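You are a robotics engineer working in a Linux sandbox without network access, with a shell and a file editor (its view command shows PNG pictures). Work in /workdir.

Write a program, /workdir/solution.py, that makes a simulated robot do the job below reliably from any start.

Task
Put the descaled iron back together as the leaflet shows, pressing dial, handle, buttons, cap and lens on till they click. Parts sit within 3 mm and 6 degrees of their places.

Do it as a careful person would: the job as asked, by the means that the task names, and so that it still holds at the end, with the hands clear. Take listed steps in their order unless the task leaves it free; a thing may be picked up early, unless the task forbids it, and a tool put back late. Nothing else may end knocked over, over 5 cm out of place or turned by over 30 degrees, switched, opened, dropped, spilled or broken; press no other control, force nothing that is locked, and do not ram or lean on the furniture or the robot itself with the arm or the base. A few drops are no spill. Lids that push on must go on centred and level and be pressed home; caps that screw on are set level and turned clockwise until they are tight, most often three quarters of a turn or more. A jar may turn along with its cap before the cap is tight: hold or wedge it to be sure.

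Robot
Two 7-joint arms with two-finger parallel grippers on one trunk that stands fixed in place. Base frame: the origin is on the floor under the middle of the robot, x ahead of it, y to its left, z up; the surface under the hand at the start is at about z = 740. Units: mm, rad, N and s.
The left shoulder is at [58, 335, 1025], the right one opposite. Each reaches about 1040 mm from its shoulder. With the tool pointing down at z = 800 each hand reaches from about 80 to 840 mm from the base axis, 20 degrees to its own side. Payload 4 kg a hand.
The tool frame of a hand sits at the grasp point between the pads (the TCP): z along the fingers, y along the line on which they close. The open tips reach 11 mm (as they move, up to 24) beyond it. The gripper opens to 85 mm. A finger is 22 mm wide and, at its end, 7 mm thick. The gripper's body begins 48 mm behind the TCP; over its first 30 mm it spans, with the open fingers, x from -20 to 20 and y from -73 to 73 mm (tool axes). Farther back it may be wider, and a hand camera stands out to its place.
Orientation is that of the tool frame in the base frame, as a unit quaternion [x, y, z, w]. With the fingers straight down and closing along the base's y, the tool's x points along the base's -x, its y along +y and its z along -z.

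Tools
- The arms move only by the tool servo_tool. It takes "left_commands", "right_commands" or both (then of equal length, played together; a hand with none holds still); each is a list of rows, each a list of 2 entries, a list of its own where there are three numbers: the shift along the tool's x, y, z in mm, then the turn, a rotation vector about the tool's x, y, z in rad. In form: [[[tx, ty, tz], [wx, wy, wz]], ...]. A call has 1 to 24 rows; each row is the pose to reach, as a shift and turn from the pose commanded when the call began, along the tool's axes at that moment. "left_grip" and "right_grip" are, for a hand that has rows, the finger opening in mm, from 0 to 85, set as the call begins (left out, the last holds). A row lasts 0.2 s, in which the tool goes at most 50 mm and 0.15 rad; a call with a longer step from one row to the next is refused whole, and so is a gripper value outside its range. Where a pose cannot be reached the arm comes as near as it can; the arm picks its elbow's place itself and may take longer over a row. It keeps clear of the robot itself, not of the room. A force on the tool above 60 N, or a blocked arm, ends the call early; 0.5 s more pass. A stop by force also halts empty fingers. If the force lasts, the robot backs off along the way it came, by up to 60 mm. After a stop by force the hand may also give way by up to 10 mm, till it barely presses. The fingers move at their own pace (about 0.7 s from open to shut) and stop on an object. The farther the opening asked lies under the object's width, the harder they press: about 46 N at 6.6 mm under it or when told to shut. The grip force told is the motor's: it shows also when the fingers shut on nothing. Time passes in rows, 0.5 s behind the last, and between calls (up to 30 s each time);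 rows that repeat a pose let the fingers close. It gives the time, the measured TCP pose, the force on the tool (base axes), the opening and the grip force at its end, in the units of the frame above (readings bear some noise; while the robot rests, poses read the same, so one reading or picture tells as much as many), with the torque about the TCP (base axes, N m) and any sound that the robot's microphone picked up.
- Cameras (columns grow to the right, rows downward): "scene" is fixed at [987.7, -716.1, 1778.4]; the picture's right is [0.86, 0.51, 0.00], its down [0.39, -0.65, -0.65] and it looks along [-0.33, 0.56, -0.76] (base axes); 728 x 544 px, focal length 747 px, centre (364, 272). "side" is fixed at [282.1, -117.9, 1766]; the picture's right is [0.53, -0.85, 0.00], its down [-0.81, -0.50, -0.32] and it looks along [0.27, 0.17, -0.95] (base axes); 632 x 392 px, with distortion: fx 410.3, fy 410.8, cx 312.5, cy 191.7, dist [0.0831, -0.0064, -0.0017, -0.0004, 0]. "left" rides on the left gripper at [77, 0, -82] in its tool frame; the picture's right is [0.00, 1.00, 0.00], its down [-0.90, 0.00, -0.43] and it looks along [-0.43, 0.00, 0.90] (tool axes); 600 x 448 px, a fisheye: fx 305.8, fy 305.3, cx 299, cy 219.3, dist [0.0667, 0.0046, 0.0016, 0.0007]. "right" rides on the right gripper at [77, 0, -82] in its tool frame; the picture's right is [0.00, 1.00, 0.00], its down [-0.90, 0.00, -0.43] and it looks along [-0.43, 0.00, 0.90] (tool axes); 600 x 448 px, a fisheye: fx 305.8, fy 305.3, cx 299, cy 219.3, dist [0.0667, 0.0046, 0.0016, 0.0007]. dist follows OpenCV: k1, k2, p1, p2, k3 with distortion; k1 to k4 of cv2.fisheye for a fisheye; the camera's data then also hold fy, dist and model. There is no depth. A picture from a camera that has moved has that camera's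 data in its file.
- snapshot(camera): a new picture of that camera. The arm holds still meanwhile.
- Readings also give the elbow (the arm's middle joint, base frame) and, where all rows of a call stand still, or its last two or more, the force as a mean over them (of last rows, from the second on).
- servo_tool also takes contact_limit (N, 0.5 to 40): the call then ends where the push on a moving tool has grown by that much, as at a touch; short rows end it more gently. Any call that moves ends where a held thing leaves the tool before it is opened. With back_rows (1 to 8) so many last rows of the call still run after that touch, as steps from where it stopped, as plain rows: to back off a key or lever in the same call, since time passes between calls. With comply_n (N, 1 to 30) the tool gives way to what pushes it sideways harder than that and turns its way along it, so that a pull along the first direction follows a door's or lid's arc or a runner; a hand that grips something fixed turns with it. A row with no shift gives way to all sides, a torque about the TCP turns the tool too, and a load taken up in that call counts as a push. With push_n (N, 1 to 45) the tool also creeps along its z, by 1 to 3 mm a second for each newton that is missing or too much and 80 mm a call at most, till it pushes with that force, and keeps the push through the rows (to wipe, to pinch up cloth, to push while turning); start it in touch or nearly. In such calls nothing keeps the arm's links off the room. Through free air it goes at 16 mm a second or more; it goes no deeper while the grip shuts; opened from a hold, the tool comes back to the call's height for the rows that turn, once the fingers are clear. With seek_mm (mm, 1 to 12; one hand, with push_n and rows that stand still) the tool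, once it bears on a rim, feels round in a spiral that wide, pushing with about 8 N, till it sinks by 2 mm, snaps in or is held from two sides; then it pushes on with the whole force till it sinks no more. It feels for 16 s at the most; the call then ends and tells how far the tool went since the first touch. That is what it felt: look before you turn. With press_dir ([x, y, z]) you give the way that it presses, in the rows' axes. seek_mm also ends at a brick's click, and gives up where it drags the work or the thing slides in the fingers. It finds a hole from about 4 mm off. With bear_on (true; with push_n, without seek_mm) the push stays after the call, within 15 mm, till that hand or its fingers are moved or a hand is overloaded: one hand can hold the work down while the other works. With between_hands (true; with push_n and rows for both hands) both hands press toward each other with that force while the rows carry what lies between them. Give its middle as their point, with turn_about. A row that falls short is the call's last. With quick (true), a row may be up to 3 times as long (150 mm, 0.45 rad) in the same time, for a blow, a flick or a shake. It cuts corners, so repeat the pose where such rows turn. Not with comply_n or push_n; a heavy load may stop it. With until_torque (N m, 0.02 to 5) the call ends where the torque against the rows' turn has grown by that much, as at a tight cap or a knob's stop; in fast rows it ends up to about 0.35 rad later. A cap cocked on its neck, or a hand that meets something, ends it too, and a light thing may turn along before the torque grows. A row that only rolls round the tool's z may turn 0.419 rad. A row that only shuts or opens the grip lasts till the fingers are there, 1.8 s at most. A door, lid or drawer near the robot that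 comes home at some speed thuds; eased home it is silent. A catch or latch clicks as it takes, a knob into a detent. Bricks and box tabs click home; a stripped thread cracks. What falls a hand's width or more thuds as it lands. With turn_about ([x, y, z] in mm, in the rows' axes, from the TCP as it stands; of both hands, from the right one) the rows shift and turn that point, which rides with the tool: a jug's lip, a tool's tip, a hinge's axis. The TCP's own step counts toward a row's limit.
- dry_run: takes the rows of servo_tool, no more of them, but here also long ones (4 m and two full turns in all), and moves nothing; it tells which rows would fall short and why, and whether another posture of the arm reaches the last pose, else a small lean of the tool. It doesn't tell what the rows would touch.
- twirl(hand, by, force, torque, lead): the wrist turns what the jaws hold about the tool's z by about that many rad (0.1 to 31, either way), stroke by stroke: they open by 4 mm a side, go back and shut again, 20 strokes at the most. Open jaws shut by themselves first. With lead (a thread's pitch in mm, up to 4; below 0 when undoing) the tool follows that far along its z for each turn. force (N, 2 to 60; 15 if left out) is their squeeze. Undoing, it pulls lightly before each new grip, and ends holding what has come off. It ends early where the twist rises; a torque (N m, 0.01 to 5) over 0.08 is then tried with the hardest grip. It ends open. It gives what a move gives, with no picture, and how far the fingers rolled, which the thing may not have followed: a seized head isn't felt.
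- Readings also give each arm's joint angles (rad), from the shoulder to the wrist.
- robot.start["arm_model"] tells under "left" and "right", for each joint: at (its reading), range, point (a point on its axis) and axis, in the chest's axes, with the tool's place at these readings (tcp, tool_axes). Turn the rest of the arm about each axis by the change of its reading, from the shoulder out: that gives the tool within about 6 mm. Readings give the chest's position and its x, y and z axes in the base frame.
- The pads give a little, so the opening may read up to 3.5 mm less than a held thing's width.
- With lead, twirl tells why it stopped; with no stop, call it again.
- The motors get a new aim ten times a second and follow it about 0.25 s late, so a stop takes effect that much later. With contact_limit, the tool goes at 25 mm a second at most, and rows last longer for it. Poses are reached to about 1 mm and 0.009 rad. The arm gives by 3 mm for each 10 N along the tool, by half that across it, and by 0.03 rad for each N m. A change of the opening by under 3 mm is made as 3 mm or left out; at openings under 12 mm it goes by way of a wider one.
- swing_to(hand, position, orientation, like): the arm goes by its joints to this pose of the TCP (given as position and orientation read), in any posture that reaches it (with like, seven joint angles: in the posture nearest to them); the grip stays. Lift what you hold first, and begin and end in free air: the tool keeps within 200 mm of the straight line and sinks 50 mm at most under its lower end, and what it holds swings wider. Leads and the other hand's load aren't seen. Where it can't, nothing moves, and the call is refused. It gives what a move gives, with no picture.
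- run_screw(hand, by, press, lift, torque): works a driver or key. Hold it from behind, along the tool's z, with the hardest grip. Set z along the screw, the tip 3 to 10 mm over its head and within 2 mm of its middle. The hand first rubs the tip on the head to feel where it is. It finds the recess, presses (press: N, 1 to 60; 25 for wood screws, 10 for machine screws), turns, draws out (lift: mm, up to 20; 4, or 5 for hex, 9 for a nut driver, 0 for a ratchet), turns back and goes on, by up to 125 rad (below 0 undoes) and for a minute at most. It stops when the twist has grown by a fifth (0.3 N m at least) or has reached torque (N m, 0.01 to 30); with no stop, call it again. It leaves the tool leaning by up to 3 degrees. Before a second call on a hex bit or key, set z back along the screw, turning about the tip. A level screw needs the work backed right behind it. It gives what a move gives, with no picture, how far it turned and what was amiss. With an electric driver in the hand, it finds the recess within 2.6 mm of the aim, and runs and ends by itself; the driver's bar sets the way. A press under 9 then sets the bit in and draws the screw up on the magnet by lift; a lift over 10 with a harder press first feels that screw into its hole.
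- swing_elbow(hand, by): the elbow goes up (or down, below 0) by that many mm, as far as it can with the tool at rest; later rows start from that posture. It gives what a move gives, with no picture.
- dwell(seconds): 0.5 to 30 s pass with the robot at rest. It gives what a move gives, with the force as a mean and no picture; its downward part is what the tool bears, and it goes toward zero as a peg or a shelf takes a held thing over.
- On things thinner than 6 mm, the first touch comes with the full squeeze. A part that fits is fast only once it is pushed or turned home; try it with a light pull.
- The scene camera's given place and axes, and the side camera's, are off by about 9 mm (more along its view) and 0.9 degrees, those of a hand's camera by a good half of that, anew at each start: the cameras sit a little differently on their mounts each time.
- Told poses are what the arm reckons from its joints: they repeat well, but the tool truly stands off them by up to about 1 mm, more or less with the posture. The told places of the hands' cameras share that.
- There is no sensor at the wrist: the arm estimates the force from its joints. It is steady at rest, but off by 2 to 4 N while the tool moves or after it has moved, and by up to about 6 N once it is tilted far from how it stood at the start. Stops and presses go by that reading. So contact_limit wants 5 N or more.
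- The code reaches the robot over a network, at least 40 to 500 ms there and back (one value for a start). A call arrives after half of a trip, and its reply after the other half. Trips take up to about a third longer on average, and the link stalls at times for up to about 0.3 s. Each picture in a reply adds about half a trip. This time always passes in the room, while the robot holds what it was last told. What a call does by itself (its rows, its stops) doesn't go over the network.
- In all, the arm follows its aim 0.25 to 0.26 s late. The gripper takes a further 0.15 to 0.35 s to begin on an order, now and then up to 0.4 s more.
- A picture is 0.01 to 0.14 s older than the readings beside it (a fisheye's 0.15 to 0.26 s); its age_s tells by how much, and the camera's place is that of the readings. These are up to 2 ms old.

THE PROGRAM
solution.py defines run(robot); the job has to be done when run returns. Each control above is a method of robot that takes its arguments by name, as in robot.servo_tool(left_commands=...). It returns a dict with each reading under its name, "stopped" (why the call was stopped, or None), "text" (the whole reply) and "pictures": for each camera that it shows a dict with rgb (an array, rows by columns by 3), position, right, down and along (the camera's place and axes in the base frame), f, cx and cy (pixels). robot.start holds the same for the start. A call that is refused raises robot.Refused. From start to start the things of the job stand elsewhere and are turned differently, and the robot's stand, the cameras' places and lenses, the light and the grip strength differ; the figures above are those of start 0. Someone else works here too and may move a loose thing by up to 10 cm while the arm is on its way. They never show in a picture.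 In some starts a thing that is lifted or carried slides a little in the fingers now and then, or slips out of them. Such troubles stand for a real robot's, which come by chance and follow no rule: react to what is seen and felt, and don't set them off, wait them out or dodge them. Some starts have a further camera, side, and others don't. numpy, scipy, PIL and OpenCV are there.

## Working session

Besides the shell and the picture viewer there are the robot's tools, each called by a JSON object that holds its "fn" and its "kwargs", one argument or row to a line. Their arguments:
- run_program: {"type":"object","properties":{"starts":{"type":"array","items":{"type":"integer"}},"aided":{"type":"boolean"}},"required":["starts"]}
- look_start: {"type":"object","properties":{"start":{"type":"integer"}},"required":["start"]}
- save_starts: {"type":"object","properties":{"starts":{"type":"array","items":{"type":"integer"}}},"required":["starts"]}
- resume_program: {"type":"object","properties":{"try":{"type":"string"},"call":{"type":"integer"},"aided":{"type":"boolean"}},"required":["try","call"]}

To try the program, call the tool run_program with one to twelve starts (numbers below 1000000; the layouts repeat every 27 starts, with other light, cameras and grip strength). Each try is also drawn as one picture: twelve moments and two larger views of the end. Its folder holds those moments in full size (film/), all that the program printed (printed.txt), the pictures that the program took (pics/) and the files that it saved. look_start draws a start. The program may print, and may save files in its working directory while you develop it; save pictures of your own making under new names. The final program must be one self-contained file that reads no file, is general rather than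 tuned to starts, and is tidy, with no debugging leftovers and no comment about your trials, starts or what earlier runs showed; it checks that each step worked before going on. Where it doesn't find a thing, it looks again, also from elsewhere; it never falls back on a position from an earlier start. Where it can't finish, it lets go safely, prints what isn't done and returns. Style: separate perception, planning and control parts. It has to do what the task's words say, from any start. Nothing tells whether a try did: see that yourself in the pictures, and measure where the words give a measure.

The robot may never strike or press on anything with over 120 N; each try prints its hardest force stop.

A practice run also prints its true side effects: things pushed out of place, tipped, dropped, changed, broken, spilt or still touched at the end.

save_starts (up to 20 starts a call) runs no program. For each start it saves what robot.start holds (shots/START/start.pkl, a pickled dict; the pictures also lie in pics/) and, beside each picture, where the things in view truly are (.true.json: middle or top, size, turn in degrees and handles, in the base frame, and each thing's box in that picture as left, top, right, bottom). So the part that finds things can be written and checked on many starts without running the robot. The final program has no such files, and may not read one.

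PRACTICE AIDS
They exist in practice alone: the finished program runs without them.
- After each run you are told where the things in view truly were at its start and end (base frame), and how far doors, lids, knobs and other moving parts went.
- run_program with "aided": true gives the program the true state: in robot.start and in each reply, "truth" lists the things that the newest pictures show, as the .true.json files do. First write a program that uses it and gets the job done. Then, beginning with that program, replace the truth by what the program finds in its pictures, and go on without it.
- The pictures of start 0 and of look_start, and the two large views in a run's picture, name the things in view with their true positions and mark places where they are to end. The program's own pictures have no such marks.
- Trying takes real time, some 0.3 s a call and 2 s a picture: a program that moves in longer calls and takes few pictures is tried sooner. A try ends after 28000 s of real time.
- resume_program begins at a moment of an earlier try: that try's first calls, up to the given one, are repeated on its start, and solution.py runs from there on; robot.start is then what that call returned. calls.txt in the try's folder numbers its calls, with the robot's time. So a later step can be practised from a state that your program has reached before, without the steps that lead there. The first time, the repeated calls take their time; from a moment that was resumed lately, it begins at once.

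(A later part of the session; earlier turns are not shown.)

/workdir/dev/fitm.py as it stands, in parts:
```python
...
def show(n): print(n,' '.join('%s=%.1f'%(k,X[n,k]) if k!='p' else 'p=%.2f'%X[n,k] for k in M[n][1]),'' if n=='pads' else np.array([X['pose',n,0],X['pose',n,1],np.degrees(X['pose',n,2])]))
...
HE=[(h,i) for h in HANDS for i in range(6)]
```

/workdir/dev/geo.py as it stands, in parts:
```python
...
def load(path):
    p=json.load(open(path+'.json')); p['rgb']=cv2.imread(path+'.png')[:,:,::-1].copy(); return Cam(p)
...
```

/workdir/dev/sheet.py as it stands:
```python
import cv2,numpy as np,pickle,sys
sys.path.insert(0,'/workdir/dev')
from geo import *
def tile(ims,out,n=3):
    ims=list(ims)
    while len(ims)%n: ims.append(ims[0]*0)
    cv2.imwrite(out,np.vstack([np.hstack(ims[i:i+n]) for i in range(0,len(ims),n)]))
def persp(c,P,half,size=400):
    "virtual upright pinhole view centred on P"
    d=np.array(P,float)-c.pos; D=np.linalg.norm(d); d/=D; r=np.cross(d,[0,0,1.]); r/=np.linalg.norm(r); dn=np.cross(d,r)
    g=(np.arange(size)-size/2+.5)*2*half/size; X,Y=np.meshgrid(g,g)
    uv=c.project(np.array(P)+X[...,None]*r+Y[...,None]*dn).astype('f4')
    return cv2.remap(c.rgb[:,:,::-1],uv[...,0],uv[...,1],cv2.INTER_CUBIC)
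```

View /workdir/v/a.png

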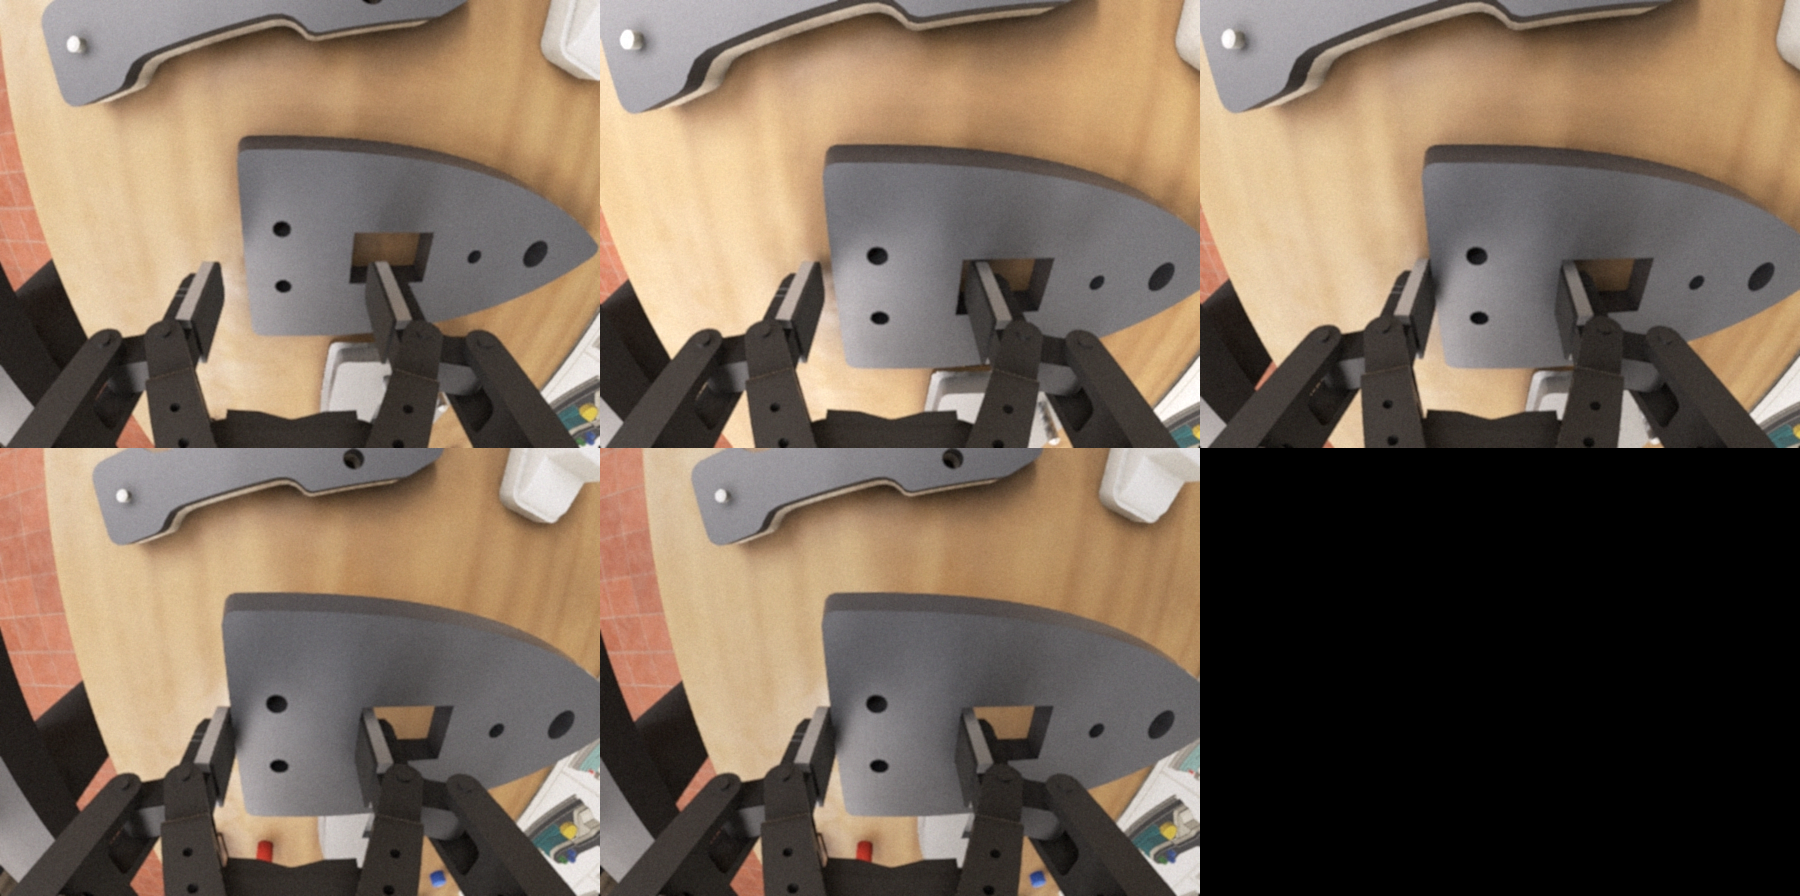

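View /workdir/v/b.png

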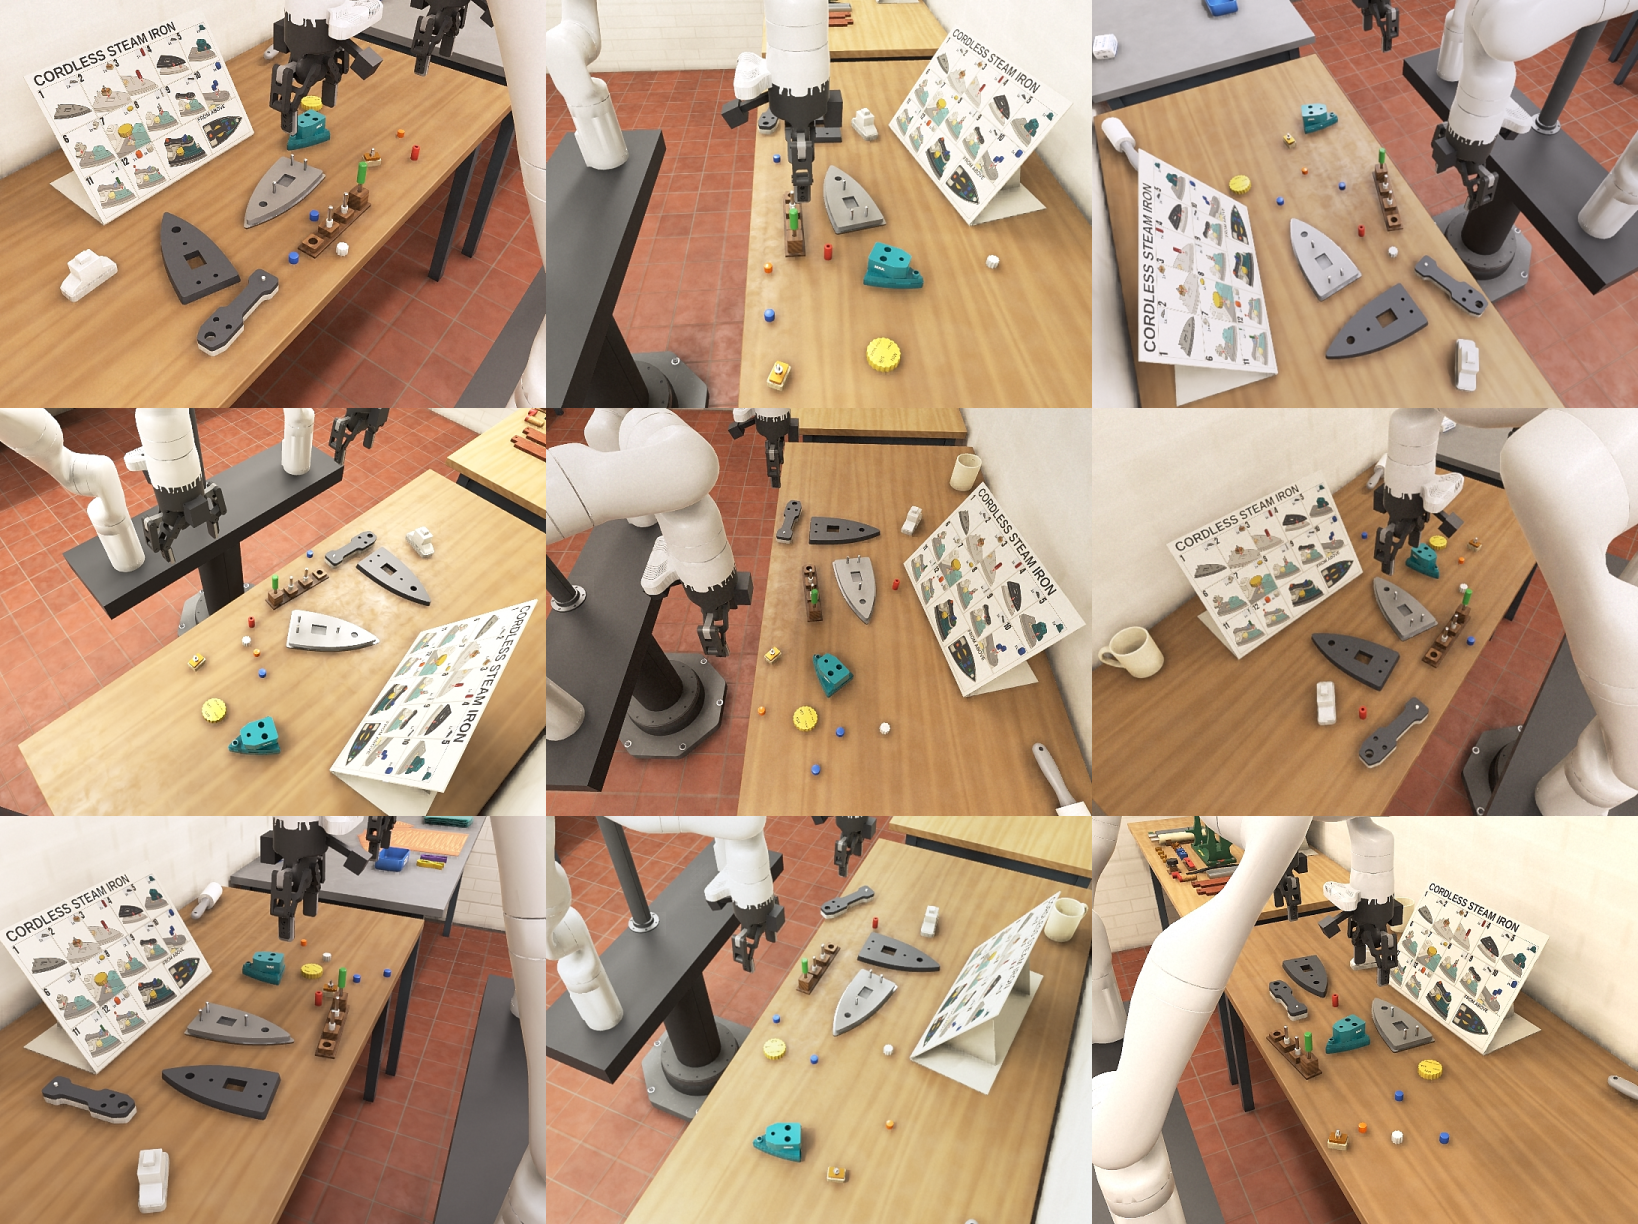

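```bash
cd /workdir; cut -c1-220 runs/007_start13/printed.txt | head -75; python3 - <<'E'
import sys; sys.path.insert(0,'dev')
from fitm import *
for n in M: show(n)
print([round(X[k],4) for k in HE], X['table'])
import glob,json
for s in range(14):
    st=pickle.load(open(f'shots/{s}/start.pkl','rb')); d=json.load(open(f'shots/{s}/pics/000_side.true.json')); d=d if isinstance(d,list) else d['things']
    print(s,min(t['foot_top_z'][0] for t in d if 'foot_top_z' in t),st['left_joint angles'],st['right_joint angles'],st['left_orientation'],st['chest position'])
print(st.keys()); print({k:v for k,v in st['pictures']['left'].items() if k!='rgb'}); print(st['arm_model']['left'])
E
```

```text
[0.3, 0, 0, 0, 0, 0] cam [-0.29  0.03 -0.3 ] [0.43 0.09 0.42] told [-0.3  0.  -0.4] [-1.4, -1.0, -0.7]
[0.3, 0, 0, 0, 0, 0] cam [-0.59  0.05 -0.2 ] [0.22 0.09 0.42] told [-0.6  0.  -0.2] [-1.5, -1.0, -0.8]
[0.3, 0, 0, 0, 0, 0] cam [ 0.52  0.9  -0.29] [-0.07  0.18  0.1 ] told [ 0.2  1.  -0. ] [-1.0, -1.2, -0.8]
[-0.3, 0, 0, 0, 0, 0] cam [ 0.83  0.9  -0.29] [-0.02  0.27  0.1 ] told [ 0.4  0.9 -0.1] [-1.1, -1.2, -0.9]
[-0.6, 0, 0, 0, 0, 0] cam [ 0.15 -0.2  -0.06] [ 0.11  0.54 -0.21] told [-0.1  0.1 -0.1] [-1.2, -1.6, -0.3]
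[0, 0.4, 0, 0, 0, 0] cam [ 0.42  0.26 -0.39] [-0.07  0.18  0.57] told [ 0.4  0.6 -0.8] [-0.8, -1.7, -0.3]
[0, -0.4, 0, 0, 0, 0] cam [ 0.32  0.49 -0.29] [-0.16  0.18  0.29] told [-0.   0.7 -0.4] [-0.9, -1.9, 0.0]
[0, 0, 20, 0, 0, 0] cam [ 0.15  0.72 -0.49] [-0.36  0.09 -0.23] told [-0.06  1.17 -0.7 ] [-0.5, -2.1, 0.3]
[0, 0, -20, 0, 0, 0] cam [ 0.44 -0.35 -0.87] [0.48 0.45 0.21] told [ 0.1  0.4 -0.9] [-1.2, -0.7, -0.6]
[0, 0, 0, 0, 0, 0.003] cam [ 0.52 -0.3  -0.48] [-0.04  0.22 -2.81] told [ 0.4  0.4 -0.5] [-1.1, -0.7, -0.8]
[0, 0, 0, 0, 0, 0.003] cam [ 0.52 -0.32 -0.58] [ 0.12  0.22 -5.81] told [ 0.4  0.4 -0.6] [-1.2, -0.7, -0.5]
[0, 0, 0, 0, 0, -0.006] cam [ 0.52 -0.32 -0.58] [0.12 0.22 0.19] told [ 0.4  0.4 -0.6] [-1.2, -0.7, -0.6]
[0, 0, 0, 0.005, 0, 0] cam [ 0.85  0.03 -0.56] [ 3.4  -1.91 -0.16] told [ 0.8  0.3 -0.3] [-1.1, -0.9, -0.4]
[0, 0, 0, -0.005, 0, 0] cam [ 0.34 -0.21 -0.68] [-0.09  0.4   0.14] told [ 0.4  0.1 -0.6] [-1.1, -1.3, -0.8]
[30, 0, 0, 0, 0, 0] cam [ 0.87  0.24 -1.01] [-0.69 -0.49 -0.21] told [-0.2   0.36 -0.86] [0.9, -0.8, -1.2]
[-30, 0, 0, 0, 0, 0] cam [ 0.09  0.02 -0.81] [0.54 1.12 0.4 ] told [ 0.6  0.6 -0.8] [-1.2, -1.6, 0.4]
[0, 0, 0, 0, 0, 0] cam [ 0.53 -0.03 -0.68] [-0.02  0.31  0.33] told [ 0.5  0.4 -0.6] [-0.8, -1.1, 0.1]
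180 [0.469, 0.674, 0.136, 1.375, -0.099, 1.098, -0.318] [297.2, 216.1, 1352.9]
270 [0.702, 0.712, 0.548, 1.393, -0.384, 1.141, -1.674] [276.0, 156.0, 1340.9]
340 [0.845, 0.784, 0.84, 1.393, -0.588, 1.222, -2.744] [265.0, 110.1, 1319.0]
clock: 33.5
left_position: [560.1, 120.2, 900.2]
left_orientation: [0.175, 0.985, 0.002, 0.001]
left_contact_force: [0.1, -0.2, -1.3]
left_wrist_torque: [-0.03, 0.03, -0.06]
left_width: 85.2
left_gripper_force: 0.1
left_joint angles: [0.672, 0.703, 0.49, 1.386, -0.339, 1.134, -2.927]
left_elbow: [278.2, 164.0, 1344.0]
left hand out of reach, approached as far as the arm can: row 1
right_position: [379.8, -480.2, 1079.8]
right_orientation: [0.0, 1.0, 0.0, 0.001]
right_contact_force: [0.6, -1.5, -0.1]
right_wrist_torque: [0.16, 0.05, 0.05]
right_width: 85.2
right_gripper_force: 0.1
right_joint angles: [-1.47, 0.464, -1.532, 1.614, 0.466, 1.513, 3.054]
right_elbow: [67.1, -513.0, 1404.0]
chest position: [-0.1, -0.0, 1024.8]
chest axes: [[1.0, 0.0, 0.0], [0.0, 1.0, 0.0], [0.0, 0.0, 1.0]]
[0.506, 0.677, 0.195, 1.372, -0.136, 1.107, -1.876]
clock: 45.6
left_position: [480.7, 303.9, 766.6]
left_orientation: [0.703, 0.711, 0.0, 0.0]
left_contact_force: [-0.5, -0.7, -0.8]
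left_mean force: [-0.87, -0.05, 0.18]
left_wrist_torque: [0.1, 0.06, 0.0]
left_width: 52.0
left_gripper_force: 41.6
left_joint angles: [0.161, 0.688, 0.147, 1.944, -0.187, 0.522, -1.47]
left_elbow: [325.1, 292.0, 1349.2]
right_position: [379.8, -480.2, 1079.9]
right_orientation: [0.0, 1.0, 0.0, 0.001]
right_contact_force: [0.7, -0.9, -0.8]
right_mean force: [0.69, -0.78, -0.69]
right_wrist_torque: [0.11, 0.05, 0.03]
right_width: 85.2
right_gripper_force: 0.1
right_joint angles: [-1.47, 0.464, -1.532, 1.614, 0.466, 1.513, 3.054]
right_elbow: [67.1, -513.0, 1404.0]
left joints allow a turn about the tool's z of: [5.76, -2.443]
chest position: [-0.1, -0.0, 1024.8]
chest axes: [[1.0, 0.0, 0.0], [0.0, 1.0, 0.0], [0.0, 0.0, 1.0]]
clock: 48.8
left_position: [481.1, 303.8, 826.4]
left_orientation: [0.703, 0.711, -0.001, -0.001]
left_contact_force: [-1.0, -0.6, -2.5]
left_wrist_torque: [0.1, -0.13, -0.12]
left_width: 52.0
left_gripper_force: 41.6
left_joint angles: [0.19, 0.565, 0.187, 1.904, -0.157, 0.688, -1.492]
left_elbow: [283.0, 292.0, 1380.1]
right_position: [379.8, -480.2, 1079.9]
right_orientation: [0.0, 1.0, 0.0, 0.001]
right_contact_force: [0.6, -0.9, -0.9]
skirt b0=-110.9 n0=113.1 w0=110.2 b1=-108.1 n1=111.7 w1=104.3 p=2.75 r=5.7 h=16.1 rx=-90.1 ry=16.0 dh=7.0 fx=8.1 ds=17.0 px0=-57.2 px1=-18.8 pw=28.6 [564.17 304.9    0.62]
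soleplate b0=-113.3 n0=115.2 w0=112.5 h0=4.1 b1=-109.3 n1=109.8 w1=102.3 p=2.75 r=5.1 h=16.0 rx=-91.8 ry=16.0 dp=6.1 fx=6.4 ds=16.7 px0=-58.7 px1=-21.4 pw=27.2 [552.12 117.21 -93.14]
handle b=-85.8 f=86.2 wr=45.7 wf=48.0 wb=28.1 x1=-54.7 x2=16.1 x3=65.4 wn=30.0 r=10.2 h0=13.8 h=24.2 ins=-0.0 py=12.6 dp=9.2 rx=71.2 dr=17.2 lx=-69.0 dl=6.1 [462.97 419.53  13.3 ]
tank b0=-160.9 n0=58.6 w0=96.8 cut=-49.9 r=3.6 h0=13.9 ins=3.1 h1=24.2 tb=-50.1 tx=-0.1 tf=21.3 tw=48.2 tn=30.1 tr=5.5 h=54.0 py=12.5 dp=13.5 rx=6.2 dr=8.8 nx=36.4 dn=13.2 hn=31.9 di=8.6 [ 616.64 -110.09 -104.03]
rest w0=96.0 r=7.2 h0=14.7 b1=-18.8 f1=16.2 w1=95.7 h1=33.9 b2=-17.1 f2=15.6 w2=47.8 tb=-16.2 tf=15.8 tw=43.8 h=54.1 kb=-8.2 kf=6.5 kw=20.1 kh=64.9 [625.51 451.67 -11.66]
thermostat l=36.2 w=26.1 r=3.1 h0=13.1 l1=32.0 w1=19.9 r1=2.2 h1=19.9 dc=12.1 h2=27.1 ds=5.9 h=36.9 [ 460.68 -172.13 -109.47]
seal d=16.0 h=31.7 di=5.8 [450.93 103.92  -7.56]
lens d=15.9 h=13.2 [ 408.05 -222.56  122.06]
button d=17.9 h=14.0 [657.45  16.03  28.05]
cap d=20.7 h=15.5 [ 499.52 -258.92  167.48]
dial d=52.5 h=14.6 [ 701.74 -229.99  -10.98]
pump d=12.7 h0=34.9 ds=7.6 h=66.7 bw=29.8 bh=22.1 [390.36  51.79 -88.94]
rod d0=14.6 d=16.4 h0=54.0 ds=7.1 h=104.5 bw=29.9 bh=40.3 [391.76 -49.34 -87.97]
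pads x=10.7 t=11.4 l=37.9 th=6.8 g=1.0 gt=5.0 x2=11.0 
[np.float64(0.8209), np.float64(0.2483), np.float64(-6.0342), np.float64(-0.0038), np.float64(0.0066), np.float64(-0.0005), np.float64(-0.4746), np.float64(5.5364), np.float64(6.1545), np.float64(-0.0019), np.float64(0.0031), np.float64(-0.0148)] 740.0
0 740.0 [-0.353, 0.634, -1.107, 1.461, 0.567, 1.395, 2.368] [-0.248, 0.565, -0.874, 1.492, 0.442, 1.288, 2.47] [0.0, 1.0, 0.0, 0.0] [0.1, -0.1, 1025.0]
1 740.0 [-0.267, 0.403, -0.73, 1.412, 0.267, 1.426, 2.683] [0.368, 0.415, -0.307, 1.4, 0.126, 1.346, 2.463] [0.001, 1.0, 0.0, 0.0] [0.0, -0.0, 1024.7]
2 740.0 [0.248, 0.311, 0.571, 1.48, -0.168, 1.398, -2.812] [0.042, 0.571, -0.634, 1.278, 0.333, 1.396, 2.489] [0.0, 1.0, 0.0, 0.0] [-0.0, -0.2, 1024.8]
3 740.0 [-0.082, 0.342, -0.387, 1.515, 0.131, 1.309, 2.822] [-0.175, 0.311, -0.798, 1.517, 0.223, 1.405, 2.506] [0.0, 1.0, 0.0, 0.0] [-0.2, 0.1, 1024.7]
4 740.0 [-0.522, 0.632, -1.274, 1.496, 0.604, 1.459, 2.375] [-0.316, 0.517, -0.969, 1.368, 0.422, 1.471, 2.512] [-0.001, 1.0, 0.0, 0.0] [-0.0, -0.0, 1024.9]
5 740.0 [0.138, 0.351, -0.536, 1.353, 0.178, 1.482, 2.48] [-0.846, 0.545, -1.487, 1.496, 0.543, 1.592, 2.527] [0.001, 1.0, -0.001, 0.002] [0.1, -0.1, 1024.9]
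6 740.0 [-0.056, 0.49, -0.614, 1.361, 0.281, 1.375, 2.587] [-0.674, 0.609, -1.4, 1.511, 0.6, 1.522, 2.417] [0.0, 1.0, 0.0, 0.0] [-0.1, -0.1, 1024.7]
7 740.0 [-0.419, 0.553, -1.114, 1.415, 0.494, 1.471, 2.464] [-0.077, 0.33, -0.733, 1.452, 0.22, 1.443, 2.484] [0.001, 1.0, 0.0, 0.001] [-0.1, -0.0, 1024.9]
8 740.0 [0.248, 0.38, -0.436, 1.356, 0.159, 1.438, 2.464] [-0.901, 0.646, -1.602, 1.609, 0.648, 1.559, 2.424] [0.001, 1.0, -0.001, 0.001] [0.0, 0.1, 1024.9]
9 740.0 [-0.202, 0.386, -0.545, 1.6, 0.209, 1.215, 2.759] [-0.436, 0.583, -1.145, 1.452, 0.529, 1.44, 2.429] [0.001, 1.0, 0.0, 0.0] [-0.1, -0.0, 1024.8]
10 740.0 [-0.038, 0.22, -0.52, 1.534, 0.11, 1.417, 2.655] [-0.251, 0.565, -0.871, 1.503, 0.442, 1.279, 2.471] [0.0, 1.0, 0.0, -0.001] [0.1, 0.0, 1024.9]
11 740.0 [0.002, 0.524, -0.585, 1.36, 0.288, 1.34, 2.552] [-0.443, 0.513, -1.077, 1.422, 0.45, 1.466, 2.519] [0.0, 1.0, -0.001, 0.002] [-0.1, 0.0, 1025.0]
12 740.0 [-0.222, 0.442, -0.693, 1.491, 0.286, 1.314, 2.644] [-0.007, 0.56, -0.693, 1.26, 0.349, 1.438, 2.487] [-0.001, 1.0, 0.0, 0.0] [-0.0, -0.2, 1025.0]
13 740.0 [-0.208, 0.415, -0.684, 1.395, 0.258, 1.422, 2.669] [0.038, 0.38, -0.672, 1.436, 0.237, 1.405, 2.428] [0.0, 1.0, -0.001, 0.0] [-0.1, -0.0, 1024.8]
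dict_keys(['stopped', 'text', 'clock', 'left_position', 'left_orientation', 'left_contact_force', 'left_wrist_torque', 'left_width', 'left_gripper_force', 'left_joint angles', 'left_elbow', 'right_position', 'right_orientation', 'right_contact_force', 'right_wrist_torque', 'right_width', 'right_gripper_force', 'right_joint angles', 'right_elbow', 'chest position', 'chest axes', 'pictures', 'arm_model'])
{'position': array([ 417.8,  222.6, 1139. ]), 'right': array([-0.,  1., -0.]), 'down': array([0.9 , 0.  , 0.43]), 'along': array([ 0.43, -0.  , -0.9 ]), 'f': 305.8, 'cx': 299.0, 'cy': 219.3, 'fy': 305.3, 'dist': array([0.07, 0.  , 0.  , 0.  ]), 'model': 'fisheye', 'age_s': 0.21}
{'at': [-0.20717, 0.41486, -0.6833, 1.39504, 0.25866, 1.42157, 2.66843], 'range': [[-3.05433, 3.05433], [-2.19911, 2.19911], [-3.05433, 3.05433], [0.03491, 2.53073], [-3.05433, 3.05433], [-2.04204, 2.04204], [-3.05433, 3.05433]], 'point': [[60.0, 330.0, -128.4], [58.9, 335.3, 0.0], [140.6, 358.9, 192.5], [221.0, 370.8, 386.7], [402.0, 271.4, 357.5], [495.2, 223.6, 341.9], [495.1, 223.1, 174.4]], 'axis': [[0.0, 0.0, -1.0], [-0.2058, 0.9786, 0.0], [0.3945, 0.0829, 0.9152], [0.4059, 0.8778, -0.2545], [0.8807, -0.4501, -0.1478], [0.4549, 0.8906, -0.0015], [0.0001, -0.0018, -1.0]], 'slides': [False, False, False, False, False, False, False], 'tcp': [495.1, 222.9, 32.4], 'tool_axes': [[-1.0, -0.0009, -0.0001], [-0.0009, 1.0, -0.0018], [0.0001, -0.0018, -1.0]]}
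```

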